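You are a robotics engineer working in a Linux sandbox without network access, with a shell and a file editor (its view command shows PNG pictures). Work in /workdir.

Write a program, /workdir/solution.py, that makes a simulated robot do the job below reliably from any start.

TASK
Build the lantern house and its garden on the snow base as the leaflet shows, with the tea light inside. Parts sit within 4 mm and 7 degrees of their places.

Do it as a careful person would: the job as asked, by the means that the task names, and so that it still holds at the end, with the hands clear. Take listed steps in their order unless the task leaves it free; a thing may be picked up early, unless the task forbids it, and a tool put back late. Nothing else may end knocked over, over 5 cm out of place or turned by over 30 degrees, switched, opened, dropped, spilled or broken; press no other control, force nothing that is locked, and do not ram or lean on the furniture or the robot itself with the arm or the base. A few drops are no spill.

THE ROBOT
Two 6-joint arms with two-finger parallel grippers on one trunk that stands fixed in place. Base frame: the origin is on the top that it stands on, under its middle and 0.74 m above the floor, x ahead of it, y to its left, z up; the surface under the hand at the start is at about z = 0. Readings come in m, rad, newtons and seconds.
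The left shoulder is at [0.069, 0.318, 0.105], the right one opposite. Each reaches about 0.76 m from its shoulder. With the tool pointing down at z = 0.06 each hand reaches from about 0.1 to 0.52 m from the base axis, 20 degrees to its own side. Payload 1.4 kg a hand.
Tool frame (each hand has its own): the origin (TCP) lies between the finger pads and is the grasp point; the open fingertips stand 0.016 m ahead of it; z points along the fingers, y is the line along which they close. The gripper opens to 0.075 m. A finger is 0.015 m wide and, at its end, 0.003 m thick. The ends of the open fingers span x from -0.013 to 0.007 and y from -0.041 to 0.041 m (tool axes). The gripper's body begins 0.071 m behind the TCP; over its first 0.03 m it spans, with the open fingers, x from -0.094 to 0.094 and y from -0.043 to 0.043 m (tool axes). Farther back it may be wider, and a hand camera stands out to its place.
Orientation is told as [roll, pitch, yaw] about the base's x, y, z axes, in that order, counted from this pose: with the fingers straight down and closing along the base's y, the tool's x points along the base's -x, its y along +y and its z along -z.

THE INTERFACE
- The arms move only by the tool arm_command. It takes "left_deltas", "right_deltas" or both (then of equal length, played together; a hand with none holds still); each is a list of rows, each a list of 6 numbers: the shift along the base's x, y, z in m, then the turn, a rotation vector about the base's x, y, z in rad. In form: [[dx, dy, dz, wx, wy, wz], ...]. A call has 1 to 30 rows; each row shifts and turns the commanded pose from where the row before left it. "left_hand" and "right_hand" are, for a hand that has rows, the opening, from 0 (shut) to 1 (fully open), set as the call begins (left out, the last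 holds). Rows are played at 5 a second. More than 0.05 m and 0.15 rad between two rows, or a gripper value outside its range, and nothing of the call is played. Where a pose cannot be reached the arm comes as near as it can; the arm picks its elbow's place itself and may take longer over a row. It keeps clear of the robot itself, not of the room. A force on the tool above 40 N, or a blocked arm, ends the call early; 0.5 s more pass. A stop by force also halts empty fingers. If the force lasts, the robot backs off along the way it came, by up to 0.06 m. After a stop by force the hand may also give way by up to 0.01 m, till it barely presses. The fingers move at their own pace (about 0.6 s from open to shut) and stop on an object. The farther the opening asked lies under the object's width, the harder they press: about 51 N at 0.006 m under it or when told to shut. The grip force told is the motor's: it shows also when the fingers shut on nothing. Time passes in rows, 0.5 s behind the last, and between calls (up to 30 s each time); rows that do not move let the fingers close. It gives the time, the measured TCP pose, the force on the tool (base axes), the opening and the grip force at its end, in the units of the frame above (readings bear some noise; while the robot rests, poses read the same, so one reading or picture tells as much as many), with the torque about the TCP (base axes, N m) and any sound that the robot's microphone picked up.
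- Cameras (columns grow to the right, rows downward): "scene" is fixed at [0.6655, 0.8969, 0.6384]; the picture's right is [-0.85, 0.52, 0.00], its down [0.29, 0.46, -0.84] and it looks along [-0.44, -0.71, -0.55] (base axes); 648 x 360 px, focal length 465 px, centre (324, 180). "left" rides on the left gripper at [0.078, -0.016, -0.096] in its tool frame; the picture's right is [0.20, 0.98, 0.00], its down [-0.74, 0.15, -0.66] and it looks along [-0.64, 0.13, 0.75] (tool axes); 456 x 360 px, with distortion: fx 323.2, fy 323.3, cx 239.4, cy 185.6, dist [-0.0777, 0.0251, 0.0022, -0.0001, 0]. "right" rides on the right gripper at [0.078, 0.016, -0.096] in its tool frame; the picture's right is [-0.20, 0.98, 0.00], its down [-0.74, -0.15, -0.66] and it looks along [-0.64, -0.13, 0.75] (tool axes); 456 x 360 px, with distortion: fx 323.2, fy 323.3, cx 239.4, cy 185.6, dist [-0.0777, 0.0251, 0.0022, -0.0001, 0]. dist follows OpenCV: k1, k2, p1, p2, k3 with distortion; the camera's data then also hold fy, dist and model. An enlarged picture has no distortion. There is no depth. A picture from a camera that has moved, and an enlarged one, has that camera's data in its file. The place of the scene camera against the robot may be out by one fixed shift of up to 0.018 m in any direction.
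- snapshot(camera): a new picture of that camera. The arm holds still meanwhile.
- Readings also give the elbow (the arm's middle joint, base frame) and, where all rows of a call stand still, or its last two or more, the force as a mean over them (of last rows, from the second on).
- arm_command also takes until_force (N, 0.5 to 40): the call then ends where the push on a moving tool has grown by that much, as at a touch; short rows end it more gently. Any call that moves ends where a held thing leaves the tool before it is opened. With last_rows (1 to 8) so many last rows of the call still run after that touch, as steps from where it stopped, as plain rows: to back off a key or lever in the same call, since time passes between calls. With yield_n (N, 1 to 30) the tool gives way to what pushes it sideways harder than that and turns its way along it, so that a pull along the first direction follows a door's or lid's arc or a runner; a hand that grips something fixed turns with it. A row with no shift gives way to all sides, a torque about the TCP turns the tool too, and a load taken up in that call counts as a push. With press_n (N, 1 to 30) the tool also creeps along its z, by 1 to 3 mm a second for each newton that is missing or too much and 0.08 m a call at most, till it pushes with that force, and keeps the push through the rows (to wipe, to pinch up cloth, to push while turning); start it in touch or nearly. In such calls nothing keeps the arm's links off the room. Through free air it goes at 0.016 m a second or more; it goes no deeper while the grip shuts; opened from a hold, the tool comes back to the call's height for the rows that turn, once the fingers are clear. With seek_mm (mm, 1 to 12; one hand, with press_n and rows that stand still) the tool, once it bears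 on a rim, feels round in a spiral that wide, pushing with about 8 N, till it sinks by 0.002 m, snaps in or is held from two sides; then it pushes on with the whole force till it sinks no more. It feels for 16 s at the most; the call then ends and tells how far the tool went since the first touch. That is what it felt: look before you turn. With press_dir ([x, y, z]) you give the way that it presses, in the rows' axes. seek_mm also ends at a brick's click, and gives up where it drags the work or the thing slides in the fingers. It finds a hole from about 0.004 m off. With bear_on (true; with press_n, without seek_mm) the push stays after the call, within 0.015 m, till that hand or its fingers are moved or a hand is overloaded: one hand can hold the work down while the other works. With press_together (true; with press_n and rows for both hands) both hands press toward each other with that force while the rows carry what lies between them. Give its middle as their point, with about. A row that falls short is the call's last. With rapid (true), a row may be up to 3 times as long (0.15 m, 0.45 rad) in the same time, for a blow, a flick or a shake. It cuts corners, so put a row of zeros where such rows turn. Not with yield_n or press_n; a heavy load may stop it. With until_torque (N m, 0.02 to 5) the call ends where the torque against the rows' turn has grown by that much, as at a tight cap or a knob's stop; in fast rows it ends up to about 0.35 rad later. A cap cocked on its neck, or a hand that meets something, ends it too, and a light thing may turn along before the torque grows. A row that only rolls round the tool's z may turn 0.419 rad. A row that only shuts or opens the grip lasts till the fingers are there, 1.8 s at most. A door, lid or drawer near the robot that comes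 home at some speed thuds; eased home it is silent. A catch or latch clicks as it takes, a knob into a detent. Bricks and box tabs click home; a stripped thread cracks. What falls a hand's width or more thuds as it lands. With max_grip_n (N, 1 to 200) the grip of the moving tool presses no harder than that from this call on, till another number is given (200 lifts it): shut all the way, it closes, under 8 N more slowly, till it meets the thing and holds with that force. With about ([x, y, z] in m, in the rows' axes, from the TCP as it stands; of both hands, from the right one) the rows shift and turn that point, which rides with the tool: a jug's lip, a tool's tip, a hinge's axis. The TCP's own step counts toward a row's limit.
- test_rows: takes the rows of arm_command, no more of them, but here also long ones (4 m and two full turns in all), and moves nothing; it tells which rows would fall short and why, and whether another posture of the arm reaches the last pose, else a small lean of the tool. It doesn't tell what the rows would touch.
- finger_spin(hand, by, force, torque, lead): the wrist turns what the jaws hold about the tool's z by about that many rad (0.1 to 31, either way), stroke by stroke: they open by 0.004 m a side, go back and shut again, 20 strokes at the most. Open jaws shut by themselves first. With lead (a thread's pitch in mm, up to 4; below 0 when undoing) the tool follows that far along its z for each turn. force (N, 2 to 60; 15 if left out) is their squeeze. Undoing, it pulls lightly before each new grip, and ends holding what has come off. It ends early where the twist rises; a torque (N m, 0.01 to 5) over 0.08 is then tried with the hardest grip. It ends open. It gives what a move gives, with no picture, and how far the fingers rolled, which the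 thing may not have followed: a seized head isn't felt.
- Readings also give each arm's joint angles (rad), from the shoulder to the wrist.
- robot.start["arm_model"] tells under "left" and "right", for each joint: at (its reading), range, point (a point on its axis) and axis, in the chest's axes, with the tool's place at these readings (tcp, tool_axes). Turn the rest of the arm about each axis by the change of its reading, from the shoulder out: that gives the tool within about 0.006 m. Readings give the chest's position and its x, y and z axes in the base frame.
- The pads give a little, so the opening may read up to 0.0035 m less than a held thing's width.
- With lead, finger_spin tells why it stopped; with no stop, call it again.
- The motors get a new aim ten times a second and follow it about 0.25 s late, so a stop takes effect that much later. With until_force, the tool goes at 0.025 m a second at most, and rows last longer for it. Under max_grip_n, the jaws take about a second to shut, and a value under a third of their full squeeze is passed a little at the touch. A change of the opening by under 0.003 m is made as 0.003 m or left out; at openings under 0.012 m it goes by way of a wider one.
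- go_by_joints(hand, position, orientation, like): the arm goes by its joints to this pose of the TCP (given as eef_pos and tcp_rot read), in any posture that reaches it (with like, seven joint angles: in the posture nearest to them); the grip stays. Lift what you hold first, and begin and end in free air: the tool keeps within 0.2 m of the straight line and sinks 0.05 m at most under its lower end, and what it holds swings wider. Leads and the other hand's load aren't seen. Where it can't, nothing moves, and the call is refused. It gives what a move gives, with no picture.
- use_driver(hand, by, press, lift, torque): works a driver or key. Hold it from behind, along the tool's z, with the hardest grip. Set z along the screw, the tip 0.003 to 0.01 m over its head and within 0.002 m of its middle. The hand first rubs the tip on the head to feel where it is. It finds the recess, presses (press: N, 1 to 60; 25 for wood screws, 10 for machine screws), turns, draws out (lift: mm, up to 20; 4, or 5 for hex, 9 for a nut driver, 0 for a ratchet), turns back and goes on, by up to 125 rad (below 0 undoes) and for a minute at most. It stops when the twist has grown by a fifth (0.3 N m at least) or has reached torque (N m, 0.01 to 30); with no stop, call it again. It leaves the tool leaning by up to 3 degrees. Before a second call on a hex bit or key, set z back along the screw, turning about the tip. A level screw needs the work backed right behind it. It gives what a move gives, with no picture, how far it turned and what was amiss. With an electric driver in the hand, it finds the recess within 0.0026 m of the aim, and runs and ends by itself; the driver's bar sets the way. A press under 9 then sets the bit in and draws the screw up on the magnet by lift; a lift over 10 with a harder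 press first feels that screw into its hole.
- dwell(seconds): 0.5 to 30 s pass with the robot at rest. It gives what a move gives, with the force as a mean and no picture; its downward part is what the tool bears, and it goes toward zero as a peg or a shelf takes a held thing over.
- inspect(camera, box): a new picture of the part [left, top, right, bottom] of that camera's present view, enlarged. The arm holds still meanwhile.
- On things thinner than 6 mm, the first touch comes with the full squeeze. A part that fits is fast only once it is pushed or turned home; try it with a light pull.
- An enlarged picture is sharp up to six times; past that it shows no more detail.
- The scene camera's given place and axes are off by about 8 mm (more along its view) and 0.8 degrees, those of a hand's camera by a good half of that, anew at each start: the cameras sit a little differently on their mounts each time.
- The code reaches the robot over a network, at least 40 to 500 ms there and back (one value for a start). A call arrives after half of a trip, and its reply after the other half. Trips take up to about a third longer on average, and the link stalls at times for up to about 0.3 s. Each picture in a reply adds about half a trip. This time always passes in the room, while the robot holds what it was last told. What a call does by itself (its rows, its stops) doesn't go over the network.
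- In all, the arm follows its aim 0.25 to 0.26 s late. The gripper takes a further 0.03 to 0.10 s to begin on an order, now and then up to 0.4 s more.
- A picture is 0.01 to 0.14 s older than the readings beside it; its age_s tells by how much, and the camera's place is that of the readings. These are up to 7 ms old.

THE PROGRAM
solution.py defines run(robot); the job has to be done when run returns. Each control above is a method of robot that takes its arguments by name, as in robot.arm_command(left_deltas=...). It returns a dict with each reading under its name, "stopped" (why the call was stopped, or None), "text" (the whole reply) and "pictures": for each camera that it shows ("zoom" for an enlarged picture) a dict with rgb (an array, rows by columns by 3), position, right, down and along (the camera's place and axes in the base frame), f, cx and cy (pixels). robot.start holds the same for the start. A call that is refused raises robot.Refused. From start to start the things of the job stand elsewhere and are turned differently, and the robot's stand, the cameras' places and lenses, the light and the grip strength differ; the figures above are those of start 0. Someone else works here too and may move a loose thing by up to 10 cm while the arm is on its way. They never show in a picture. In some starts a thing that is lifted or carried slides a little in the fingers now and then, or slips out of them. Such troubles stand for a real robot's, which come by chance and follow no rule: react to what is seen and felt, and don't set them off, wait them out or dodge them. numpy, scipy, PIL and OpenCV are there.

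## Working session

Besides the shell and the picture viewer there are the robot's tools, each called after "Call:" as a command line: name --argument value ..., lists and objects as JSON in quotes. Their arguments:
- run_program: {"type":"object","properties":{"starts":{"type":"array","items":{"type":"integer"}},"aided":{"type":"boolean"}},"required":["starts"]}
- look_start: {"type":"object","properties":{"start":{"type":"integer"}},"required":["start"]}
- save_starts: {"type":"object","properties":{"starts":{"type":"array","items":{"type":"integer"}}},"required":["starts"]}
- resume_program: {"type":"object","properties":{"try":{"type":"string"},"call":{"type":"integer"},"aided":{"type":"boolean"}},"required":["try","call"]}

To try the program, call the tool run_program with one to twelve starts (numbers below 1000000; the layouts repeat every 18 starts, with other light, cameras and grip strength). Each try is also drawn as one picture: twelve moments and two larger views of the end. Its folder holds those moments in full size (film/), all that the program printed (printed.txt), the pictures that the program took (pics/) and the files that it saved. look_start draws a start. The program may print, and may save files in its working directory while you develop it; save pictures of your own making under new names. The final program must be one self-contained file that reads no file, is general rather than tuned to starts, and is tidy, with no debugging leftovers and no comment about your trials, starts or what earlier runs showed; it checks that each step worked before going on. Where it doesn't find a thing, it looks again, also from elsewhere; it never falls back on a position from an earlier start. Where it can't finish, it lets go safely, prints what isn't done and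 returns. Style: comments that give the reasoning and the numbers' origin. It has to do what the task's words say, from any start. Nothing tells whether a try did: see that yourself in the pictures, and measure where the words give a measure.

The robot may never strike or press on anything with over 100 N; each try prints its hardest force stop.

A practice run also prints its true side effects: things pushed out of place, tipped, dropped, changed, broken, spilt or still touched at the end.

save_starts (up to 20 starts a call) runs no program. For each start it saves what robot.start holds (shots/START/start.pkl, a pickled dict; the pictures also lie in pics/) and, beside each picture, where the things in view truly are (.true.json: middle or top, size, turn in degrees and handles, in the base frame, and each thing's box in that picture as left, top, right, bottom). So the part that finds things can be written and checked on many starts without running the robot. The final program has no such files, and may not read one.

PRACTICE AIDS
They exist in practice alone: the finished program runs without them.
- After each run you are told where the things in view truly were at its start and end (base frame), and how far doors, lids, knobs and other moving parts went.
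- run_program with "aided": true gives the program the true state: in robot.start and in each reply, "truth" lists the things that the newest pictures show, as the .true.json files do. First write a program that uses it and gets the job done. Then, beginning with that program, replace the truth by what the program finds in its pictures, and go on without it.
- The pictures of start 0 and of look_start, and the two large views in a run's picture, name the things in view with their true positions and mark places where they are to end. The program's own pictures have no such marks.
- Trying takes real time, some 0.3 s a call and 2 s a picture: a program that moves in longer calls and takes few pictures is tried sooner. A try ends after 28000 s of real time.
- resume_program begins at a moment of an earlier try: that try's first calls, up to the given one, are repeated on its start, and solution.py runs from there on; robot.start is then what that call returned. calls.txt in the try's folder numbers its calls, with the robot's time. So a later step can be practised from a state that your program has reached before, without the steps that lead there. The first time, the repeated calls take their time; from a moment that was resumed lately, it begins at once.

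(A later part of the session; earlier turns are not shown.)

```bash
cd /workdir && cat src/e_vision.py
```

```text
# ---------------------------------------------------------------- pictures

FAINT_EDGE = 0.03                                        # change of colour a pixel, against the colour, of a faint edge
SHADE = np.float32([1, -0.04, 0.07])
EDGE_NOISE = 1.0                                         # pixels; generous, as neighbouring edge points err alike


def likeness(tones, paint, upward=0.0):
    """How well (0 to 1) each tone agrees with a paint, or with its own row of paints.

    The less a face points upward, the darker it may be; shade is warm, as it is lit by the oak top.
    """
    paint = np.asarray(paint, np.float32)
    miss = tones - paint[..., :3]
    shade = np.clip(-miss[..., 0], 0, 1 - 0.7 * np.float32(upward))
    miss = (miss + shade[..., None] * SHADE) / paint[..., [3, 4, 4]]
    return np.exp(-dot(miss, miss) / 4)


def sample(image, pixels, outside=None):
    """The image's values at pixels (... x 2) that need not be whole."""
    flat = np.reshape(pixels, (-1, 2))
    grid = np.zeros((len(flat) // 512 + 1, 512, 2), np.float32)
    grid.reshape(-1, 2)[:len(flat)] = flat
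    values = cv2.remap(image, grid, None, cv2.INTER_LINEAR, borderValue=outside or 0,
                       borderMode=cv2.BORDER_REPLICATE if outside is None else cv2.BORDER_CONSTANT)
    return values.reshape((-1,) + image.shape[2:])[:len(flat)].reshape(np.shape(pixels)[:-1] + image.shape[2:])


class Lens:
    def __init__(self, data):
        self.focal = np.array([data["f"], data.get("fy") or data["f"]])
        self.centre = np.array([data["cx"], data["cy"]])
        self.distortion = np.zeros(5) if data.get("dist") is None else np.array(data["dist"])
        self.size = np.array(np.shape(data["rgb"])[1::-1])

    def bend(self, xy):
        k1, k2, p1, p2, _ = self.distortion
        x, y = xy[..., 0], xy[..., 1]
        r2 = x * x + y * y
        grow = 1 + k1 * r2 + k2 * r2 * r2
        return np.stack([x * grow + 2 * p1 * x * y + p2 * (r2 + 2 * x * x), y * grow + p1 * (r2 + 2 * y * y) + 2 * p2 * x * y], -1)

    def pixels(self, seen):
        """Pixels of points given in the camera's frame."""
        return self.bend(np.clip(seen[..., :2] / np.maximum(seen[..., 2:], MM), -3, 3)) * self.focal + self.centre

    def rays(self, pixels):
        xy = bent = (pixels - self.centre) / self.focal
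        for _ in range(3):
            xy = xy + bent - self.bend(xy)
        return np.insert(xy, 2, 1, -1)

    def cover(self, lumps, grow):
        """A mask of the convex lumps with these corners (camera frame), grown by some pixels."""
        mask = np.zeros(self.size[::-1], np.uint8)
        for corners in lumps:
            corners = corners[corners[:, 2] > 0.01]
            if len(corners):
                cv2.fillConvexPoly(mask, cv2.convexHull(np.round(self.pixels(corners)).astype(np.int32)), 1)
        return cv2.dilate(mask, np.ones((2 * grow + 1,) * 2, np.uint8)).astype(np.float32)


class Picture:
    """`pose` is the camera's; `blind` marks the pixels of the own gripper and `known` those that need no explaining."""

    def __init__(self, data, pose):
        self.lens, self.pose = Lens(data), pose
        self.rgb = np.asarray(data["rgb"], np.float32)
        logs = np.log(self.rgb / self.white() + 0.06).astype(np.float32)
        self.tones = np.dstack([logs.mean(-1), logs[..., 0] - logs[..., 1], logs[..., 2] - logs[..., 1]])
        self.blind = np.zeros(self.rgb.shape[:2], np.float32)
        self.table = likeness(self.tones, OAK, 1)
        self.known = self.table.copy()

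    def white(self):
        """Exposure and colour cast change from picture to picture; the oak top, or else the lightest spot, tells them."""
        colours = self.rgb[::3, ::3].reshape(-1, 3) + 1
        red, blue = np.log(colours[:, 0] / colours[:, 1]), np.log(colours[:, 2] / colours[:, 1])
        oak = (np.abs(red - blue - 0.55) < 0.2) & (np.abs(red - 0.17) < 0.12) & (colours[:, 1] > 40)
        return np.median(colours[oak], 0) / [0.63, 0.52, 0.39] if oak.mean() > 0.03 else np.percentile(colours, 97, 0)

    def pixels(self, points):
        return self.lens.pixels((points - place_of(self.pose)) @ self.pose[:3, :3])

    def on_level(self, pixels, height):
        """Where the rays through these pixels reach the given height."""
        ray = self.lens.rays(pixels) @ self.pose[:3, :3].T
        return place_of(self.pose) + ray * ((height - self.pose[2, 3]) / np.minimum(ray[..., 2], -0.05))[..., None]

    def shows(self, pixels):
        return sample(self.blind, pixels, outside=1) < 0.01

    def explain(self, lumps, paints=None):
        """Mark the pixels that these convex lumps cover as known, so that a search is not drawn to them.

        With paints, pixels of other colours stay unexplained: they belong to something in front."""
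        at = np.nonzero(self.lens.cover([apply(inv(self.pose), lump) for lump in lumps], 2))
        like = 1 if paints is None else 2 * np.max([likeness(self.tones[at], paint) for paint in paints], 0)
        self.known[at] = np.maximum(self.known[at], np.minimum(like, 1))

    def news(self, pixels, paints):
        """How much these pixels speak for something of these paints that is not yet known."""
        return likeness(sample(self.tones, pixels), paints) * (1 - sample(self.known, pixels, outside=1))


# ---------------------------------------------------------------- fitting a body's edges into pictures

def outward(rows, eye):
    """The direction across each edge, square to the line of sight, that leads out of the body."""
    point, direction, _, _, out = rows.transpose(1, 0, 2)
    across = unit(np.cross(direction, point - eye))
    return across * np.where(dot(across, out) < 0, -1, 1)[:, None]


class Outline:
    """The edges of a body that a picture should show, and where along each one's normal the picture has an edge."""

    def __init__(self, picture, body, T, obstacles, reach):
        eye = place_of(inv(T) @ picture.pose)
        point, _, face_a, face_b, _ = body.edges.transpose(1, 0, 2)
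        front_a, front_b = (dot(eye - point, face) > 0 for face in (face_a, face_b))
        crease = front_a & front_b & (dot(face_a, face_b) < 0.5)
        wanted = face_b.any(1) | (reach <= 6 or not body.solids)       # marks lie too close together for a wide look
        k = np.nonzero(((front_a != front_b) | crease) & wanted)[0]
        k = k[picture.shows(picture.pixels(apply(T, point[k])))]
        lifted = apply(T, point[k] + 0.7 * MM * unit(face_a[k] + face_b[k]))
        k = k[~hidden(place_of(picture.pose), lifted, [(body, T, 0), *obstacles])]
        rows = carried(T, body.edges[k])
        out = outward(rows, place_of(picture.pose))
        a_within = np.where(crease[k], dot(rows[:, 2] - rows[:, 3], out) < 0, front_a[k])
        self.picture, self.points, self.paints, self.creases = picture, point[k], body.edge_paint[k], crease[k]
        self.upward = np.where(a_within[:, None], rows[:, 2:4, 2], rows[:, 3:1:-1, 2])
        self.pixels, self.normals = picture.pixels(rows[:, 0]), unit((out @ picture.pose[:3, :3])[:, :2])
        self.targets, self.plain = self.find(reach)

    def find(self, reach):
        """The likeliest edge within `reach` pixels of each point, and how plain it is (0 to 1)."""
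        steps = np.arange(-2 * reach - 6, 2 * reach + 7) / 2
        pixels = self.pixels[:, None] + steps[:, None] * self.normals[:, None]
        sideways = self.normals[:, None, ::-1] * [1, -1]
        colours = sum(sample(self.picture.rgb, pixels + s * sideways) for s in (-1, 0, 1)) / 3
        smooth = colours[:, :-2] + 2 * colours[:, 1:-1] + colours[:, 2:]
        slope = norm(smooth[:, 2:] - smooth[:, :-2])[:, 3:-3] / 4
        middle, before, after = slope[:, 1:-1], slope[:, :-2], slope[:, 2:]
        contrast = middle / (norm(colours[:, :-12] + colours[:, 12:]) / 2 + 30)
        tones, seen = sample(self.picture.tones, pixels), self.picture.shows(pixels)
        inner, outer = (likeness(tones, self.paints[:, None], self.upward[:, n, None]) for n in (0, 1))
        inner, outer = np.maximum(inner[:, :-12], inner[:, 2:-10]), outer[:, 12:]
        plain = contrast ** 2 / (contrast ** 2 + FAINT_EDGE ** 2) * (0.1 + 0.9 * inner)
        plain *= (middle >= before) & (middle > after) & seen[:, 2:-10] & seen[:, 10:-2]
        beyond = np.where(self.creases[:, None], 0.2 + outer, 1 - 0.6 * outer)
        best = (plain * beyond * contrast ** 0.3 * np.exp(-(steps[6:-6] / reach) ** 2)).argmax(1)
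        at = np.arange(len(best)), best
        peak = np.clip((after - before)[at] / np.maximum(2 * middle - before - after, 1e-6)[at] / 4, -0.25, 0.25)
        return self.pixels + (steps[6:-6][best] + peak)[:, None] * self.normals, plain[at]

    def linearise(self, T, frame):
        """How each edge's miss (pixels) changes with a small step of the pose T in `frame`, and the miss itself."""
        points = apply(T, self.points)
        seen = apply(inv(self.picture.pose), points)
        pull = np.c_[self.normals, -dot(self.normals, seen[:, :2]) / seen[:, 2]] * self.picture.lens.focal[0] / seen[:, 2:]
        pull = pull @ (inv(self.picture.pose) @ frame)[:3, :3]
        return np.c_[pull, np.cross(apply(inv(frame), points), pull)], dot(self.targets - self.picture.pixels(points), self.normals)


class Fit:
    """A pose fitted to edges: of the `expected` edge points, a number (`count`) or share (`support`) were met."""

    def __init__(self, body, T, pictures, doubt, frame=None, reaches=(6, 4, 3, 2, 2), obstacles=(), start=None):
        """T is the pose expected, to within `doubt`: three shifts and three turns about the axes of `frame`."""
        prior = np.diag(np.asarray(doubt, float) ** -2)
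        frame = pose(p=apply(T, body.middle[None])[0]) if frame is None else frame
        self.pose = T if start is None else start
        for reach in reaches:
            self.outlines = [Outline(picture, body, self.pose, obstacles, reach) for picture in pictures]
            plain = np.concatenate([o.plain for o in self.outlines])
            for scale in reach * np.array([0.6, 0.35, 0.25, 0.25]):
                A, miss = (np.concatenate(x) for x in zip(*(o.linearise(self.pose, frame) for o in self.outlines)))
                weight = plain / (1 + (miss / scale) ** 2) ** 2 / EDGE_NOISE ** 2
                self.information = (A.T * weight) @ A
                step = np.linalg.solve(self.information + prior, (A.T * weight) @ miss - prior @ step_in(frame, T, self.pose))
                self.pose = moved(self.pose, step, frame)
        met = ((plain > 0.3) & (np.abs(miss) < 1))[~np.concatenate([o.creases for o in self.outlines])]
        self.expected, self.count, self.support = len(met), met.sum(), met.sum() / (len(met) + 5)

    def merit(self):
        return self.count * self.support


# ---------------------------------------------------------------- searching pictures for a body

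def agreement(pictures, body, poses, depth):
    """For each pose, how far the pictures show the body's paints up to `depth` inside its outline and not outside."""
    total, weight = np.zeros(len(poses)), np.zeros(len(poses))
    point, _, face_a, face_b, _ = body.sketch.transpose(1, 0, 2)
    depths = depth * (0.618 * np.arange(len(point)) % 1)
    for picture in pictures:
        seen = inv(picture.pose) @ poses
        middle = apply(seen, body.middle[None])[:, 0]
        bound = picture.lens.size / 2 + picture.lens.focal * body.radius / np.maximum(middle[:, 2:], 0.05) / 2
        near = np.nonzero((np.abs(picture.lens.pixels(middle) - picture.lens.size / 2) < bound).all(1))[0]
        eye = place_of(inv(seen[near]))
        front_a, front_b = (eye @ face.T > dot(point, face) for face in (face_a, face_b))
        k, j = np.nonzero(front_a != front_b)
        out = outward(body.sketch[j], eye[k]) * (depths[j] + 1.5 * norm(point[j] - eye[k]) / picture.lens.focal[0])[:, None]
        R, p = seen[near, :3, :3][k], seen[near, :3, 3][k]
        inner, outer = (picture.lens.pixels(np.einsum("nij,nj->ni", R, point[j] + s * out) + p) for s in (-1, 1))
        share = picture.shows(inner) / np.bincount(k)[k]
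        value = picture.news(inner, body.sketch_paint[j]) * (1 - 0.95 * picture.news(outer, body.sketch_paint[j]))
        total[near] += np.bincount(k, share * value, len(near))
        weight[near] += np.bincount(k, share, len(near))
    return total / (weight + 0.5)


def guesses(pictures, body, rests, count):
    """Resting poses that lay a random point of the body's skin on a random pixel of that paint."""
    poses = []
    paints, which = np.unique(body.skin_paint, axis=0, return_inverse=True)
    for n, paint in enumerate(paints):
        pixels = [np.stack(combinations(*(np.arange(1, size, 2) for size in p.lens.size)), 1) for p in pictures]
        odds = [p.news(at, paint) ** 3 * p.shows(at) for p, at in zip(pictures, pixels)]
        for picture, at, chance in zip(pictures, pixels, odds):
            share = int(count / len(paints) * np.sqrt(chance.sum()) / (sum(np.sqrt(x.sum()) for x in odds) + 1))
            if share:
                T = turn(2, RANDOM.uniform(0, 2 * np.pi, share)) @ RANDOM.choice(rests, share)
                point = apply(T, RANDOM.choice(body.skin[which == n, :1], share))[:, 0]
                ground = picture.on_level(RANDOM.choice(at, share, p=chance / chance.sum()), point[:, 2])
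                poses.append(pose(p=(ground - point) * [1, 1, 0]) @ T)
    return np.vstack(poses + [np.zeros((0, 4, 4))])


def refine(pictures, thing, poses, possible, loose=0.0, keep=4):
    """The best few distinct poses, with their agreement, after shaking the guesses about less and less.

    They stay on their level unless `loose` (rad) allows for cameras that point otherwise than thought.
    """
    body = thing.body
    marks = body.middle + body.radius * np.eye(3)
    for size, count in ((0.3, 48), (0.2, 32), (0.13, 20), (0.08, 12), (0.05, 8), (0.03, 6), (0.015, keep)):
        poses = poses[possible(poses)]
        value = agreement(pictures, body, poses, max(size, 0.1) * body.radius)
        order = np.argsort(-value)[:1000]
        places, best = apply(poses, marks), []
        while len(order) and len(best) < count:
            best.append(order[0])
            twins = apply(poses[order[0]] @ thing.guises, marks)
            order = order[norm(places[order, None] - twins).max(2).min(1) > 0.5 * body.radius]
        poses, value = poses[best], value[best]
        if count == keep or not len(poses):
            return poses, value
        poses = np.repeat(poses, 900 // count, 0)
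        shake = RANDOM.normal(size=(len(poses), 6)) * size * RANDOM.uniform(0.1, 1, (len(poses), 1))
        shake[::900 // count] = 0
        shake *= [body.radius, body.radius, 5 * loose * body.radius, 5 * loose, 5 * loose, 1]
        poses = stepped(poses @ pose(p=body.middle), shake) @ pose(p=-body.middle)
```

```bash
cd /workdir && cat src/f_arm.py src/g_plan.py
```

```text
# ---------------------------------------------------------------- an arm as it truly stands
# The motors read each joint a few degrees off, shoulder and elbow sag with reach, and the camera sits a little off
# its mount. These fourteen errors are fitted to pictures of the fingers and of the base.

USUAL_ERRORS = np.r_[np.zeros(6), 0.04, 0.03, np.zeros(6)]
ERROR_SPREAD = np.r_[[2.2 * DEG] * 6, 0.015, 0.015, [4 * MM] * 3, [0.4 * DEG] * 3]
PLAY = np.r_[[0.6 * MM] * 3, [0.15 * DEG] * 3]           # what such a fit leaves unexplained at the camera


def camera_pose(data):
    return pose(rot(rotvec(np.stack([data["right"], data["down"], data["along"]], 1))), data["position"])


def joint_errors(errors, q):
    """True joint angles less their readings."""
    elbow, wrist = (x[..., None] for x in hand_reach(q))
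    return errors[:6] + (elbow + wrist) * errors[6] * np.eye(6)[1] + wrist * errors[7] * np.eye(6)[2]


class Sighting:
    """Where a camera saw the base from joint readings q or, without q, its own fingers."""

    def __init__(self, arm, picture, fit, q=None):
        self.arm, self.q, self.seen = arm, q, inv(picture.pose) @ fit.pose
        play = np.diag(PLAY ** 2) * (0.01 if q is None else 1)
        spread = np.linalg.inv(fit.information + np.diag(ERROR_SPREAD[8:] ** -2) / 100) + play
        self.weight = np.linalg.inv(np.linalg.cholesky(spread))

    def miss(self, errors, base):
        mount = self.arm.nominal_mount @ stepped(np.eye(4), errors[8:])
        tool = base if self.q is None else forward(self.arm.hand, self.q + joint_errors(errors, self.q))
        return self.weight @ step_between(np.eye(4), inv(tool @ mount) @ base @ inv(self.seen))


def calibrate(arms, sightings, base):
    """Fit the arms' errors to the sightings. Gives the pose of the base, which lies flat on the table."""
    def misses(x):
        errors = {arm: USUAL_ERRORS + ERROR_SPREAD * e for arm, e in zip(arms, x[3:].reshape(len(arms), -1))}
        T = standing(x[0] / 100, x[1] / 100, 0, x[2] / 30)
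        each = [s.miss(errors[s.arm], T) for s in sightings]
        return np.concatenate([x[3:]] + [miss / (1 + miss @ miss / 40) ** 0.25 for miss in each])

    first = np.r_[100 * base[:2, 3], 30 * yaw_of(base), *[(arm.errors - USUAL_ERRORS) / ERROR_SPREAD for arm in arms]]
    x = least_squares(misses, first, xtol=1e-4, ftol=1e-4).x
    for arm, e in zip(arms, x[3:].reshape(len(arms), -1)):
        arm.errors = USUAL_ERRORS + ERROR_SPREAD * e
    return standing(x[0] / 100, x[1] / 100, 0, x[2] / 30)


def rocking(poses, point, angles):
    """The tool pose(s), rocked about one point of the tool by these angles (mrad) in ever other directions.

    Friction holds each joint up to 6 mrad short of its command. Rocking keeps all of them moving, and as it dies away
    it leaves them about in the middle of that band."""
    phases = 2.4 * np.arange(len(angles))
    turns = np.array(angles)[:, None] / 1000 * np.stack([np.cos(phases), np.sin(phases), 0.6 * np.cos(1.3 * phases)], 1)
    return stepped(poses @ pose(p=point), np.c_[0 * turns, turns]) @ pose(p=-point)


class Trouble(Exception):
    """A step did not work out."""


class Arm:
    """One arm. Poses and joint angles are the true ones, as far as they are known, unless they are called readings."""

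    def __init__(self, robot, hand):
        self.robot, self.hand = robot, hand
        self.errors, self.doubt = USUAL_ERRORS, 0.025     # doubt: how far the hand may be from where it is thought
        self.load, self.load_width = None, 0
        self.read(robot.start)
        self.command, self.trim = self.reading, np.zeros(6)
        self.lens = Lens(robot.start["pictures"][hand])
        self.nominal_mount = inv(self.reading) @ camera_pose(robot.start["pictures"][hand])

    def read(self, reply):
        R = Rotation.from_euler("xyz", reply[self.hand + "_tcp_rot"]).as_matrix()
        self.reading = pose(R, reply[self.hand + "_eef_pos"]) @ FINGERS_DOWN
        self.gap, self.force = reply[self.hand + "_finger_gap"], np.array(reply[self.hand + "_wrist_force"])

    def joints_at(self, reading):
        q = inverse(self.hand, reading)[0]
        return q + joint_errors(self.errors, q)

    def readings_of(self, q):
        return q - joint_errors(self.errors, q - joint_errors(self.errors, q))

    @property
    def q(self):
        return self.joints_at(self.reading)

    @property
    def pose(self):
        return forward(self.hand, self.q)

    @property
    def mount(self):
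        return self.nominal_mount @ stepped(np.eye(4), self.errors[8:])

    def reach(self, T):
        """Joint angles for tool poses, and how far they stay from their ends, be it truly or as read."""
        q, room = inverse(self.hand, T)
        return q, np.minimum(room, joint_room(self.readings_of(q)))

    def send(self, commands, **options):
        """Play the commanded poses, which are readings. The robot takes rows to four decimals, so each row makes up for
        the rounding of the one before."""
        for first in range(0, len(commands), 30):
            rows = []
            for command in commands[first:first + 30]:
                rows.append(step_between(self.command, command).round(4).tolist())
                self.command = stepped(self.command, rows[-1])
            reply = self.robot.arm_command(**{self.hand + "_deltas": rows}, **options)
            self.read(reply)
            short = [text for text in reply["text"].splitlines() if "out of reach" in text]
            if reply["stopped"] or short:
                self.command = self.reading
                raise Trouble(f"the {self.hand} arm stopped: {reply['stopped'] or short[0]}")

    def play(self, path, rest=1):
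        """Go through the joint angles, one row for each, and stand still for `rest` rows."""
        commands = forward(self.hand, self.readings_of(np.array([*path] + [path[-1]] * rest)))
        self.trim = np.zeros(6)
        self.send([*line(self.command, commands[0], 0.045, 0.14), *commands[1:]])

    def aim(self, T):
        """The reading(s) at which the tool has pose(s) T."""
        return forward(self.hand, self.readings_of(inverse(self.hand, T)[0]))

    def follow(self, poses, stride=0.008):
        """Move the tool straight to the first of the poses, and on through the others, one row for each."""
        commands = stepped(self.aim(np.array(poses)), self.trim)
        self.send([*line(self.command, commands[0], stride, 5 * stride), *commands[1:]])

    def settle(self, T, point, within):
        """Ask again, allowing for what is missing, till this point of the tool is where it should be. Gives the miss.

        The hand sags by 3 mm at most; with twice that, something is in its way."""
        for _ in range(4):
            self.follow(rocking(T, point, (18, 15, 12, 9, 6, 3, 0, 0)))
            miss = norm(apply(T, point[None]) - apply(self.pose, point[None]))[0]
            if not within < miss < 6 * MM:
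                break
            self.trim += 0.7 * step_between(self.reading, self.aim(T))
        return miss

    def downward(self, point):
        """How the command has to move, for each metre that it sinks, so that this point of the tool pushes straight down.

        The three big joints are equally stiff springs (80 N m a radian), and they give more readily one way than another."""
        levers = (apply(forward(self.hand, self.q + 1e-4 * np.eye(6)[:3]), point[None]) - apply(self.pose, point[None]))[:, 0]
        give = levers[:, 2] @ levers
        return -give / give[2]

    def set_gap(self, gap, rows=2, **options):
        self.send([self.command] * rows, **{self.hand + "_hand": float(np.clip(gap / FULL_GAP, 0, 1))}, **options)

    def blind(self, gap, lens):
        """The pixels that the gripper covers."""
        return lens.cover([apply(inv(self.mount), lump) for lump in gripper_lumps(gap)], round(lens.focal[0] / 160))

    def look(self, middle=None, radius=None):
        """A picture. If what lies within a radius about a place would fill less than half of it, that part enlarged."""
        size, half = self.lens.size, np.inf
        if radius:
            seen = apply(inv(self.pose @ self.mount), middle[None])[0]
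            half = max(self.lens.focal[1] * radius / seen[2], size[1] / 12)
        if half < size[1] / 3:
            centre = np.clip(self.lens.pixels(seen), half, size - half)
            box = np.r_[centre - half, centre + half].astype(int).tolist()
            shot = Shot(self, self.robot.inspect(camera=self.hand, box=box)["pictures"]["zoom"])
        else:
            shot = Shot(self, self.robot.snapshot(camera=self.hand)["pictures"][self.hand])
        self.reading = shot.reading
        return shot

    def cargo(self):
        return self.load and (self.load.body, self.load.on_host)

    def holds(self, width):
        """The pads give by up to 3.5 mm."""
        return max(width - 5 * MM, 0.7 * MM) < self.gap < width + 3 * MM

    def balls(self, q, gap, load=None):
        """Centres and radii of the balls of the links, then the gripper, then a load: (body, pose in the tool)."""
        in_tool = tool_balls(self.hand, gap)
        if load:
            skin = load[0].skin[::len(load[0].skin) // 250 + 1, 0]
            in_tool = np.vstack([in_tool, np.insert(apply(load[1], skin), 3, 0, 1)])
        groups = LINK_BALLS + (in_tool,)
        centres = [apply(T, balls[:, :3]) for T, balls in zip(link_frames(self.hand, q), groups)]
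        return np.concatenate(centres, -2), np.concatenate([balls[:, 3] for balls in groups])

    def lumps(self):
        centres, radii = self.balls(self.q, self.gap)
        cube = np.stack(combinations(*[[-0.8, 0.8]] * 3), 1)
        return list(centres[:LINK_COUNT, None] + radii[:LINK_COUNT, None, None] * cube)

    def as_obstacles(self, margin, q=None):
        centres, radii = self.balls(self.q if q is None else q, self.gap)
        return [(Balls(centres[k], radii[k]), np.eye(4), margin) for k in (slice(LINK_COUNT), slice(LINK_COUNT, None))]


class Shot(Picture):
    """A picture from a hand's camera."""

    def __init__(self, arm, data):
        super().__init__(data, None)
        self.arm, self.gap = arm, arm.gap
        self.reading = camera_pose(data) @ inv(arm.nominal_mount)
        self.locate()

    def locate(self):
        self.q = self.arm.joints_at(self.reading)
        self.pose = forward(self.arm.hand, self.q) @ self.arm.mount
        self.blind = self.arm.blind(self.gap, self.lens)

    def sight_fingers(self):
        """The camera may sit up to 9 mm off, which is more than a finger's thickness, so the fit starts from many places."""
        fingers, tool = finger_lines(self.gap), forward(self.arm.hand, self.q)
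        self.blind = 0 * self.blind
        starts = self.pose @ shift(*combinations(*[np.linspace(-7, 7, 5) * MM] * 2)) @ inv(self.pose) @ tool
        fits = [Fit(fingers, tool, [self], ERROR_SPREAD[8:], self.pose, (10, 8, 5, 3, 3), start=T) for T in starts]
        fit = max(fits, key=lambda fit: fit.count)
        return [Sighting(self.arm, self, fit)] if fit.support > 0.4 else []


# ---------------------------------------------------------------- keeping clear

CEILING = 0.125                                          # no loose thing is taller, so a hand above it is safe from moved ones
TRAVEL_GAP = 0.02
JOINT_LEVER = np.array([0.35, 0.4, 0.3, 0.2, 0.18, 0.1])  # about how far the hand moves with a radian of each joint
FOOT = Body(block(72, 200, 12), rod(45, 0, 150))
MAST = Body(rod(50, 0, 90), rod(42, 0, 700, at=spot(0, 0, 60) @ turn(1, -0.29)))
WALL = Body(block(2400, 400, 1200))
STAND = Body(block(420, 190, 50))
# The cameras cannot look behind the robot, where walls and shelves may stand; the arms stay out of there.
UNSEEN = [(WALL, spot(-430, 0, 0, 90), 0)] + [(WALL, spot(x, s * y, 0), 0) for s in (1, -1) for x, y in ((-1250, 630), (0, 960))]


def foot_pose(hand):
    return pose(p=arm_foot(hand) * [1, 1, 0])


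def gaps(arm, q, obstacles, gap, load=None):
    """For each posture, the least gap to the table, the obstacles and the arm's own links, and its lowest height."""
    centres, radii = arm.balls(q, gap, load)
    low = (centres[..., 2] - radii)[:, 2:].min(1)         # the first two balls belong to the shoulder
    hand, hand_radii = centres[:, LINK_COUNT - 3:], radii[LINK_COUNT - 3:]
    result = [clearance(centres, radii, obstacles), clearance(hand, hand_radii, [(FOOT, foot_pose(arm.hand), 0)])]
    upper = apply(inv(link_frames(arm.hand, q)[0]), hand)
    upper[..., 2] -= np.clip(upper[..., 2], 0, UPPER_ARM)
    return np.min(result + [(norm(upper) - hand_radii).min(1) - 0.05, low + 5 * MM], 0), low


def dense(corners, spacing=0.006):
    """Postures close together on the straight lines between these."""
    lengths = np.r_[0, np.cumsum(norm(np.diff(corners, axis=0) * JOINT_LEVER))]
    at = np.linspace(0, lengths[-1], int(lengths[-1] / spacing) + 2)
    return np.stack([np.interp(at, lengths, joint) for joint in np.transpose(corners)], 1)


def paced(hand, path, strides=0.04):
    """Rows along a dense path that move the hand by `strides` at most, and less at its start and end."""
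    T = forward(hand, path)
    steps = step_between(T[:-1], T[1:])
    lengths = np.maximum(norm(steps[:, :3]), 0.3 * norm(steps[:, 3:])) + 1e-9
    gone = np.cumsum(lengths)
    strides = np.minimum(strides, 0.008 + 0.5 * np.minimum(gone, gone[-1] - gone))
    rows = np.r_[0, np.cumsum(lengths / strides)]
    at = np.linspace(0, rows[-1], int(rows[-1]) + 2)[1:]
    return np.stack([np.interp(at, rows, joint) for joint in path.T], 1)


def lifted(arm, q, count):
    """Postures above this one. The wrist cannot point straight down high up, so they also lean outward and draw in."""
    T = forward(arm.hand, q)
    out = unit((place_of(T) - arm_foot(arm.hand)) * [1, 1, 0])
    rise, lean, draw = RANDOM.uniform([0.015, -0.3, -0.3], [0.2, 1, 1], (count, 3)).T
    lean, draw = (np.maximum(x, 0)[:, None] * rise[:, None] for x in (lean, draw))
    q, room = arm.reach(stepped(T, np.c_[rise[:, None] * EZ - draw * out, 5 * lean * np.cross(out, EZ)]))
    return q[room > 0.03]


def route(arm, start, goal, obstacles, gap, load=None):
    """Rows of joint angles from start to goal, or None.

    Away from both ends they keep a wide gap and stay high; where that finds no way, a smaller `share` of both will do."""
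    ends = np.array([start, goal])
    end_poses, (end_gaps, end_lows) = forward(arm.hand, ends), gaps(arm, ends, obstacles, gap, load)
    least_room = min(0.03, joint_room(ends).min() - 0.01)

    def leeway(q):
        """The gap at each posture, or -1 where it is too small or the hand too low."""
        apart = step_between(end_poses[:, None], forward(arm.hand, q))
        turned_by = 0.05 * norm(apart[..., 3:])
        needed = (np.minimum(end_gaps, share * end_gaps)[:, None] - 2 * MM + 0.1 * share * (norm(apart[..., :3]) + turned_by)).min(0)
        floor = (end_lows[:, None] - 0.012 + share * (1.2 * norm(apart[..., :2]) + turned_by)).min(0)
        have, low = gaps(arm, q, obstacles, gap, load)
        free = (have >= np.minimum(needed, TRAVEL_GAP)) & (low >= np.minimum(floor, CEILING)) & (joint_room(q) > least_room)
        return np.where(free, np.maximum(have, 0), -1)

    for spread, share in ((0.1, 0.85), (0.3, 0.7), (0.2, 0.55), (0.6, 0.55), (0.3, 0.4)):
        above = np.vstack([ends, lifted(arm, start, 50), lifted(arm, goal, 50)])
        a, b = RANDOM.choice(above, (2, 100))
        nodes = np.vstack([above[2:], a + RANDOM.random((100, 1)) * (b - a) + RANDOM.normal(0, spread, (100, 6))])
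        nodes = np.vstack([ends, nodes[leeway(nodes) >= 0]])
        lengths, checked = cdist(nodes * JOINT_LEVER, nodes * JOINT_LEVER) + 0.01, np.zeros((len(nodes),) * 2, bool)
        for _ in range(120):
            following = dijkstra(lengths, indices=1, return_predecessors=True)[1]
            chain = [0]
            while following[chain[-1]] >= 0:
                chain.append(following[chain[-1]])
            if chain[-1] != 1:
                break
            for i, j in zip(chain, chain[1:]):
                blocked = [] if checked[i, j] else leeway(dense(nodes[[i, j]], 0.012)) < 0
                if any(blocked):
                    lengths[i, j] = lengths[j, i] = np.inf
                    near = i if blocked.argmax() <= blocked[::-1].argmax() else j
                    lengths[near, ~checked[near]] *= 1.25     # other ways from beside an obstacle are likely to meet it too
                    lengths[:, near] = lengths[near]
                    break
                checked[i, j] = checked[j, i] = True
            else:
                path = dense(nodes[chain])
                return paced(arm.hand, path, np.clip(1.2 * leeway(path)[1:], 0.01, 0.04))


# ---------------------------------------------------------------- where to look from

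def views(arm, points, obstacles, distances):
    """Free postures above the ceiling that look at some of the points, and which points each of them shows."""
    count = 60000
    azimuth, roll, tilt, distance, up, aside = RANDOM.uniform([0, 0, 0.1, distances[0], 0, -0.2],
                                                              [2 * np.pi, 2 * np.pi, 1.15, distances[1], 0.35, 0.2], (count, 6)).T
    cameras = (pose(p=RANDOM.choice(points, count)) @ turn(2, azimuth) @ turn(1, np.pi - tilt) @ turn(2, roll)
               @ shift(z=-distance) @ turn(0, -up) @ turn(1, aside))
    q, room = arm.reach(cameras @ inv(arm.mount))
    q, cameras = q[room > 0.1][:800], cameras[room > 0.1][:800]
    have, low = gaps(arm, q, obstacles, arm.gap, arm.cargo())
    free = (have > TRAVEL_GAP) & (low > CEILING + arm.doubt)
    q, seen = q[free], apply(inv(cameras[free]), points)
    margin = cv2.dilate(np.pad(arm.blind(arm.gap, arm.lens)[1:-1, 1:-1], 1, constant_values=1), np.ones((21, 21), np.uint8))
    return q, (sample(margin, arm.lens.pixels(seen), outside=1) < 0.01) & (norm(seen) < 1.5 * distances[1])
```

```bash
cd /workdir && cat src/h_scene.py src/i_grasp.py
```

```text
# ---------------------------------------------------------------- finding the things

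# Joint angles after the first. Surveying, the camera looks down from 0.49 m and the hand stays within 0.21 m of the foot.
SURVEYING = [-0.70, 1.62, 1.44, 1.05, 1.85]
PARKED = [-0.25, 0.75, 0.35, 1.57, 0.0]
SWEEP_END, SWEEP_STEP = 40 * DEG, 35 * DEG
# Big and plain things come first, so that they are not mistaken for the small ones.
SEARCH_ORDER = ("base", "rack", "garden block", "roof", "red gable", "left wall", "right wall", "white gable", "tall tree",
                "small tree", "tea light", "snowman", "chimney", "star", "fence", "hat")

# Doubts: how far something usually is, and at worst, from where it is thought (mm along, then degrees about, x, y and z).
# They are the misses that the arms' fitted errors leave, and the play of the parts.
FLAT = [3, 3, 1.5, 0.3, 0.3, 0.7], [10, 10, 2, 0.4, 0.4, 4]                      # a board that lies on the table
OTHER_ARM = [4, 4, 3, 0.5, 0.5, 0.7], [10, 10, 6, 1, 1, 2]                       # the same, seen by the other arm
LOOSE = [3, 3, 1.5, 0.7, 0.7, 3], [6, 6, 2, 4, 4, 10]                            # a part that is to be taken
JUST_SEEN = [1.5, 1.5, 1, 0.5, 0.5, 1], LOOSE[1]
SEATED = [1.5, 1.5, 1, 0.7, 0.7, 0.7], [3, 3, 4, 4, 4, 4]                        # a part against the base
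SIDELONG = [3, 3, 3, 2, 2, 1], [6, 6, 6, 8, 8, 4]                                # a part that one camera has seen
SLID = [4, 1, 4, 2, 7, 2], [9, 1, 9, 2, 25, 2]                                   # a part in the fingers, in the tool's axes
JUST_TAKEN = [1.5, 0.5, 1.5, 1.5, 0.6, 0.5], *SLID
HELD = [0.4, 0.3, 0.4, 0.3, 0.3, 0.3], *SLID


class Scene:
    """What is known of the table, and the looks that find it out."""

    def __init__(self, robot):
        self.arms = [Arm(robot, hand) for hand in HANDS]
        self.things = kit()
        self.base, self.leaflet = self.things["base"], self.things["leaflet"]
        self.shots, self.sightings = [], []
        self.parking = {arm: np.r_[max(arm.q[0], 0), PARKED] for arm in self.arms}
        for arm in self.arms:
            self.sightings += Shot(arm, robot.start["pictures"][arm.hand]).sight_fingers()

    def other(self, arm):
        return self.arms[arm is self.arms[0]]

    def bodies(self, but=()):
        return [(t.body, t.pose, 0) for t in self.things.values() if t.placed and t not in but]

    def borne(self, thing):
        """What the thing bears, and where each is in its frame."""
        direct = {t: t.on_host for t in self.things.values() if t.host is thing}
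        return {**direct, **{top: T @ on for t, T in direct.items() for top, on in self.borne(t).items()}}

    def whole(self, thing, parts):
        """The shape of the thing with these of the parts that it bears."""
        pieces = [piece for t, T in self.borne(thing).items() if t in parts for piece in t.body.pieces_at(T)]
        return Body(*thing.body.pieces, *pieces) if pieces else thing.body

    def obstacles(self, arm, but=(), alone=False):
        """Everything that this arm must keep clear of; `alone`, once the other is parked.

        The room's wall is right behind the leaflet."""
        other = self.other(arm)
        fixed = [(MAST, np.eye(4), 0), (FOOT, foot_pose(other.hand), 0), *UNSEEN,
                 *other.as_obstacles(0.015, self.parking[other] if alone else None)]
        if self.leaflet.found:
            fixed.append((WALL, self.leaflet.pose @ spot(0, 290, 0), 0))
        return [(body, T, margin + arm.doubt) for body, T, margin in fixed + self.bodies([arm.load, *but])]

    def travel(self, arm, goal, but=(), rest=1):
        rows = route(arm, arm.q, goal, self.obstacles(arm, but), arm.gap, arm.cargo())
        if rows is None:
            raise Trouble(f"the {arm.hand} arm finds no free way")
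        arm.play(rows, rest)

    def park(self, arm):
        if np.abs(arm.q - self.parking[arm]).max() > 0.15:
            self.travel(arm, self.parking[arm], rest=0)

    def look(self, arm, *window):
        shot = arm.look(*window)
        fixed = [(MAST, np.eye(4))] + [(FOOT, foot_pose(hand)) for hand in HANDS]
        lumps = [apply(T, lump) for body, T in fixed for lump in body.lumps]
        shot.robot_lumps = lumps + arm.lumps() + self.other(arm).lumps()
        self.shots.append(shot)
        return shot

    def go_to_any(self, arm, postures):
        """Go to the first of these postures that the arm can get to, and tell whether there was one."""
        for q in postures[:3]:
            rows = route(arm, arm.q, q, self.obstacles(arm), arm.gap, arm.cargo())
            if rows is not None:
                arm.play(rows, rest=2)
                return True

    def look_from(self, arm, postures, *window):
        self.park(self.other(arm))
        return self.go_to_any(arm, postures) and self.look(arm, *window)

    def first_sweep(self):
        """Nothing is known yet, so each arm draws in over its foot and only turns from there towards the middle."""
        for arm in self.arms:
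            q = arm.q
            rise = inverse(arm.hand, stepped(arm.pose, np.r_[0.03 * EZ, turn(2, -SIDE[arm.hand] * q[0])[:3, :3] @ EY * -0.12]))[0]
            arm.play(paced(arm.hand, dense([q, rise, [q[0], -0.5, 1.6, 1.3, *q[4:]], [q[0], *SURVEYING]])))
        for arm in self.arms:
            start = arm.q[0]
            for swing in np.linspace(start, SWEEP_END, int(np.ceil((SWEEP_END - start) / SWEEP_STEP)) + 1):
                arm.play(paced(arm.hand, dense([arm.q, [swing, *SURVEYING]])), rest=2)
                self.look(arm)
            arm.play(paced(arm.hand, dense([arm.q, [self.parking[arm][0], *SURVEYING], self.parking[arm]])), rest=0)

    def within_reach(self, poses):
        x, y, z = place_of(poses).T
        return (x > -0.15) & (np.hypot(x - arm_foot("left")[0], np.maximum(np.abs(y) - arm_foot("left")[1], 0)) < 0.68)

    def sight_base(self, shot):
        """Find the base in one picture, however the camera may point, and keep what that tells about the arm."""
        def possible(T):
            near = norm(place_of(T) - place_of(self.base.pose)) < 0.12 if self.base.found else self.within_reach(T)
            return near & (np.abs(T[:, 2, 3]) < 0.06) & (tilt_of(T) < 0.15)

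        poses = refine([shot], self.base, guesses([shot], self.base.body, self.base.rests, 3000), possible, 0.07, 3)[0]
        starts = [T @ guise for T in poses for guise in self.base.guises] + [self.base.pose] * self.base.found
        fits = [Fit(self.base.body, T, [shot], [0.03] * 3 + [0.1] * 3, shot.pose, (16, 10, 7, 6, 4, 3, 2)) for T in starts]
        fit = max(fits, key=Fit.merit, default=None)
        if fit and fit.support > 0.75 and fit.count > 170:
            self.sightings.append(Sighting(shot.arm, shot, fit, inverse(shot.arm.hand, shot.reading)[0]))
            self.base.pose = calibrate(self.arms, self.sightings, self.base.pose if self.base.found else fit.pose)
            for each in self.shots:
                each.locate()

    def sighted(self, arm):
        return [s.q for s in self.sightings if s.arm is arm and s.q is not None]

    def calibrate_arm(self, arm, wanted=4):
        """Look at the base from postures that differ as much as may be."""
        wanted += len(self.sighted(arm))
        for _ in range(8):
            points = apply(self.base.pose, self.base.body.skin[self.base.body.skin[:, 1, 2] > 0.5, 0][::3])
            q, shown = views(arm, points, self.obstacles(arm), (0.22, 0.55))
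            novelty = cdist(q, np.reshape(self.sighted(arm) + [arm.q], (-1, 6))).min(1)
            shot = self.look_from(arm, q[np.argsort(-np.minimum(shown.mean(1), 0.7) * 6 - np.minimum(novelty, 2))])
            if shot:
                self.sight_base(shot)
            if len(self.sighted(arm)) >= wanted:
                arm.doubt = 0
                return

    def search(self, thing, shots, near=None):
        """The likeliest pose of a thing that rests on the table, with what it bears, and how well the pictures bear it out."""
        def possible(T):
            return self.within_reach(T) if near is None else norm((place_of(T) - place_of(near))[:, :2]) < thing.body.radius + 0.03

        borne = self.borne(thing)
        for shot in shots:
            shot.known = shot.table.copy()
            shot.explain(shot.robot_lumps, (BLACK, SLATE, WHITE))
            for t in self.things.values():
                if t.found and t is not thing and t not in borne:
                    shot.explain([apply(t.pose, lump) for lump in t.body.lumps], None if t.printed else t.body.paints)
        sought = Thing(thing.name, self.whole(thing, borne), guises=2) if borne else thing
        poses = refine(shots, sought, guesses(shots, sought.body, sought.rests, 3000), possible, keep=3)[0]
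        if len(sought.guises) == 2 > len(sought.turns):
            poses = (poses[:2, None] @ sought.guises).reshape(-1, 4, 4)
        best = None, 0
        for T in poses:
            fit = Fit(sought.body, T, shots, [0.02, 0.02, 0.002, 0.01, 0.01, 0.2], reaches=(8, 6, 4, 3), obstacles=self.bodies([thing, *borne]))
            score = fit.support * agreement(shots, sought.body, fit.pose[None], 0.1 * sought.body.radius)[0]
            if score > best[1]:
                best = fit.pose, score
        return best

    def viewpoints(self, arm, thing, T, distances, obstacles, screens=()):
        """Postures that look at the thing if it has pose T, the share of it that each shows, and the lines to the cameras."""
        points = apply(T, thing.body.skin[::len(thing.body.skin) // 40 + 1, 0])
        q, shown = (x[:200] for x in views(arm, points, obstacles, distances))
        eyes = place_of(forward(arm.hand, q) @ arm.mount)
        screens = [*screens, (MAST, np.eye(4), 0), *self.bodies([thing, *self.borne(thing), arm.load])]
        covered = hidden(np.repeat(eyes, len(points), 0), np.tile(points, (len(eyes), 1)), screens)
        return q, (shown & ~covered.reshape(shown.shape)).mean(1), eyes - points.mean(0)

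    def look_at(self, thing, T, arm=None, towards=None, side=np.zeros(3)):
        """A slanting picture of the thing if it has pose T, from near by or else enlarged.

        If it may be, it is taken by the given arm, not far from its posture `towards`, and from the thing's given side."""
        near = np.array([0.17, 0.27]) + 1.3 * thing.body.radius
        for arms, distances in (([arm] if arm else self.arms, near), (self.arms, (near[0], 0.7))):
            options = []
            for each in arms:
                q, shown, lines = self.viewpoints(each, thing, T, distances, self.obstacles(each, alone=True))
                way = norm((q - (towards if each is arm else each.q)) * JOINT_LEVER)
                prices = (way + 2 * np.abs(unit(lines)[:, 2] - 0.8) - 2 * shown - 2 * unit(lines) @ T[:3, :3] @ side
                          + norm(lines) + bool(each.load))
                options += [(price, each, posture) for price, posture in zip(prices[shown > 0.3], q[shown > 0.3])]
            for _, each, posture in sorted(options, key=lambda option: option[0])[:4]:
                shot = self.look_from(each, [posture], apply(T, thing.body.middle[None])[0], thing.body.radius + 0.08)
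                if shot:
                    return shot

    def find(self, thing, first):
        """Search the pictures from number `first` on, and make sure of the best guess from near by."""
        T, score = self.search(thing, self.shots[first:])
        shot = score > 0.02 and self.look_at(thing, T)
        if shot:
            T0, s0 = T, score
            T, score = self.search(thing, [shot], T)
            print("find", thing.name, round(s0, 2), round(score, 2), T is not None and (place_of(T) - place_of(T0)).round(3))
            if score > 0.12:
                thing.put(None, T)
        return thing.found

    def missing(self):
        return [thing for thing in map(self.things.get, SEARCH_ORDER) if thing.root is thing and not thing.found]

    def take_stock(self, first):
        """Find all that is missing, in the pictures from number `first` on and in as many more as it takes."""
        for thing in self.missing():
            shot = thing.placed and self.look_at(thing, thing.pose)
            if shot and self.track(thing, shot, FLAT, least=0.6):
                thing.lost = False
        for attempt in range(16):
            missing = self.missing()
            if not missing:
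                return
            if not any([self.find(thing, first) for thing in missing]):
                points = self.table_points()
                if missing[0].placed:
                    points = points[norm((points - place_of(missing[0].pose))[:, :2]) < 0.15 + 0.05 * attempt]
                self.look_around(points, self.shots[first:])
        raise Trouble(f"the {missing[0].name} is nowhere to be seen")

    def survey(self):
        self.first_sweep()
        for shot in self.shots:
            self.sight_base(shot)
        if not self.base.found:
            raise Trouble("the base is nowhere to be seen")
        self.leaflet.pose = self.search(self.leaflet, [shot for shot in self.shots if self.sighted(shot.arm)])[0]
        for arm in self.arms:
            self.calibrate_arm(arm)
        self.leaflet.pose = self.search(self.leaflet, self.shots)[0]
        self.take_stock(0)

    def fit(self, thing, shot, doubts, frame=None, least=0.4, rider=None):
        """Fit a thing near where it is thought to be, along with the plates in its slots and another rider, if given.

        Gives False if it is not there, and None if too little of it is in view to say. It is off by about the first of the
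        doubts unless a later one clearly explains the picture better; they hold about its foot unless a frame is given."""
        frame = pose(p=place_of(thing.pose)) if frame is None else frame
        riders = [t for t in self.borne(thing) if t.name in SLOTS or t is rider]
        body, screens = self.whole(thing, riders), self.bodies([thing, *riders]) + self.other(shot.arm).as_obstacles(0)
        best = None
        for doubt, count, enough in zip(np.array(doubts) * np.repeat([MM, DEG], 3), (3, 9, 9), (0.7, least, 0)):
            starts = [thing.pose, *moved(thing.pose, doubt * RANDOM.normal(size=(count, 6)), frame)]
            fit = max((Fit(body, thing.pose, [shot], doubt, frame, (8, 6, 4, 3, 2), screens, T) for T in starts), key=Fit.merit)
            if best is None or fit.merit() > 1.2 * best.merit():
                best, wide = fit, best is not None
            if best.support > enough or best.expected < 20:
                break
        fit = best
        d = step_between(np.eye(4), inv(frame) @ fit.pose @ inv(thing.pose) @ frame)
        print("   track", shot.arm.hand[0], thing.name, "WIDE" * wide, round(fit.support, 2), fit.count, (d[:3] / MM).round(1), (d[3:] / DEG).round(1))
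        shot.fits = getattr(shot, "fits", []) + [(t.name, inv(shot.pose) @ fit.pose @ T, fit.support) for t, T in {thing: np.eye(4), **self.borne(thing)}.items() if t is thing or t in riders]
        # A sliver of something big says little: a shadow's edge can pass for its own.
        return None if best.expected < max(30, 500 * thing.body.radius) else best.support > least and best

    def track(self, thing, shot, *args, **options):
        """Move the thing to where the picture shows it."""
        fit = self.fit(thing, shot, *args, **options)
        if fit:
            thing.pose = fit.pose
        return fit

    def anchor(self, thing, shot, *args, **options):
        """Move the picture's camera till it shows the thing where that is thought to be."""
        fit = self.fit(thing, shot, *args, **options)
        if fit:
            shot.pose = thing.pose @ inv(fit.pose) @ shot.pose
        return fit

    def table_points(self):
        """Places on the table, within reach, where a loose thing could stand. The leaflet's stand begins at its foot."""
        x, y = combinations(np.arange(-0.1, 0.72, 0.03), np.arange(-0.69, 0.7, 0.03))
        points = np.stack([x, y, 0.02 + 0 * x], 1)
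        taken = UNSEEN + [(WALL, self.leaflet.pose @ spot(0, y, 0), 0) for y in (290, 600)] + [(MAST, np.eye(4), 0)]
        taken += [(STAND, self.leaflet.pose, 0)] + [(FOOT, foot_pose(hand), 0) for hand in HANDS]
        return points[self.within_reach(pose(p=points)) & (clearance(points[:, None], np.zeros(1), taken) > 0.01)]

    def look_around(self, points, shots, distances=(0.3, 0.45)):
        """Take the picture that shows most of those points that the shots show least.

        A point that proved to be hidden is wanted less too, as it may be hidden from everywhere."""
        wanted = np.ones(len(points))
        for shot in shots:
            eye = place_of(shot.pose)
            covered = hidden(eye, points + 0.01 * EZ, self.bodies() + [(MAST, np.eye(4), 0)])
            wanted *= 1 - shot.shows(shot.pixels(points)) * np.clip(1.8 - 2.4 * norm(points - eye), 0, 0.9) * (1 - 0.4 * covered)
        options = []
        for arm in self.arms:
            q, shown = views(arm, points, self.obstacles(arm), distances)
            gain = (shown @ wanted) * (1 if self.shots[-1].arm is arm else 0.8)
            if len(q) and not arm.doubt:
                options.append((gain.max(), arm, q[np.argsort(-gain)]))
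        for _, arm, postures in sorted(options, key=lambda option: -option[0]):
            shot = self.look_from(arm, postures)
            if shot:
                return shot


# ---------------------------------------------------------------- how to hold a part

LEANS = np.arange(-100, 101, 5) * DEG                    # about the closing line; below 0 the camera sinks
SPARE = 0.012                                            # the fingers open this much wider than the part
BACK = 0.05                                              # the hand comes in, and leaves, along the fingers from this far
LIFT, HOVER = 0.013, 0.028                               # over its seat, a part is clear of it; and it is carried


def shortfall(value, least, enough):
    """A price that is nil from `enough` on, 1 at `least` and endless below."""
    return np.where(value < least, np.inf, np.clip((enough - value) / (enough - least), 0, 1) ** 2)


def eased(arm, tools, most):
    """These poses, leant outward by up to `most` where the wrist would otherwise be near its stop."""
    axis = np.cross(unit((place_of(tools) - arm_foot(arm.hand)) * [1, 1, 0]), EZ)
    options = np.stack([stepped(tools, np.concatenate([0 * axis, share * most * axis], -1)) for share in (0, 0.3, 0.6, 1)])
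    best = np.minimum(arm.reach(options)[1], 0.15).argmax(0)
    return np.take_along_axis(options, np.array(best)[None, ..., None, None], 0)[0]


def backed(arm, tools, share=1.0):
    return eased(arm, tools @ shift(z=-share * BACK), share * 0.25)


def raised(arm, tools, aside=np.zeros(3)):
    return eased(arm, pose(p=aside + HOVER * EZ) @ tools, 0.1)


class Holds:
    """The ways in which an arm can hold a thing: tool poses in the thing's frame, by grip and lean, and by turn."""

    def __init__(self, arm, thing, obstacles):
        self.arm, self.thing, self.obstacles, self.known = arm, thing, obstacles, {}
        frames, self.widths, tips, price = (np.repeat(x, len(LEANS), 0) for x in zip(*thing.grips))
        leans = np.tile(LEANS, len(thing.grips))
        self.tools = thing.guises @ (frames @ turn(1, leans) @ FINGERS_DOWN @ pose(p=tips[:, None] * EZ - FINGERTIP))[:, None]
        self.prices = np.zeros(self.tools.shape[:2])
        for k, width in enumerate(self.widths):
            balls = tool_balls(arm.hand, width + 2 * MM)
            free = clearance(apply(self.tools[k], balls[:, :3]), balls[:, 3], [(thing.body, np.eye(4), 0)])
            foot = place_of(inv(self.tools[k, 0] @ arm.mount))
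            self.prices[k] = price[k] + shortfall(free, 0.3 * MM, 0.6 * MM) + (np.arctan2(norm(foot[:2]), foot[2]) / 0.5) ** 2

    def prices_at(self, T, aside=np.zeros(3)):
        return station_prices(self.arm, self.thing, T, T @ self.tools, self.widths, self.prices, self.obstacles, aside)

    def leaving(self, seat):
        """The price of leaving the thing on the seat with each hold, in the best of its turns."""
        if seat not in self.known:
            prices = self.prices_at(seat.pose, seat.aside)
            self.known[seat] = np.min([np.roll(prices, k, 1) + price for k, price in enumerate(turning_prices(self.thing, seat))], 0)
        return self.known[seat]


def station_prices(arm, thing, T, tools, widths, prices, obstacles, aside):
    """Add to these prices what it costs to take the thing from pose T with each tool pose, or to leave it there."""
    reach = norm((place_of(tools) - arm_foot(arm.hand))[..., :2])
    prices = prices + (np.pi - tilt_of(tools)) ** 2 + (reach / 0.55) ** 4
    rooms, free = np.ones_like(prices), np.ones_like(prices)
    itself = [(thing.body, T, -4 * MM)]
    for way, more in ((lambda x: x, []), (lambda x: shift(z=LIFT) @ x, []), (lambda x: raised(arm, x, aside), []),
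                      (lambda x: backed(arm, x, 0.5), itself), (lambda x: backed(arm, x), itself)):
        for width in np.unique(widths):
            k = np.nonzero(np.isfinite(prices) & (rooms > 0.04) & (free > 2 * MM) & (widths == width)[:, None])
            if len(k[0]):
                q, room = arm.reach(way(tools[k]))
                rooms[k] = np.minimum(rooms[k], room)
                free[k] = np.minimum(free[k], np.minimum(*gaps(arm, q, obstacles + more, width + SPARE)))
    return prices + 3 * shortfall(rooms, 0.04, 0.3) + 4 * shortfall(free, 2 * MM, 0.01)


def turning_prices(thing, seat):
    """What it costs to leave a thing on the seat in each of its guises: one that looks the wrong way is taken once more."""
    angle = np.abs(yaw_of(thing.guises))
    return np.where(angle > 1e-3, 8 + 3 * angle, 0) * (thing.has_face and seat is thing.home)
```

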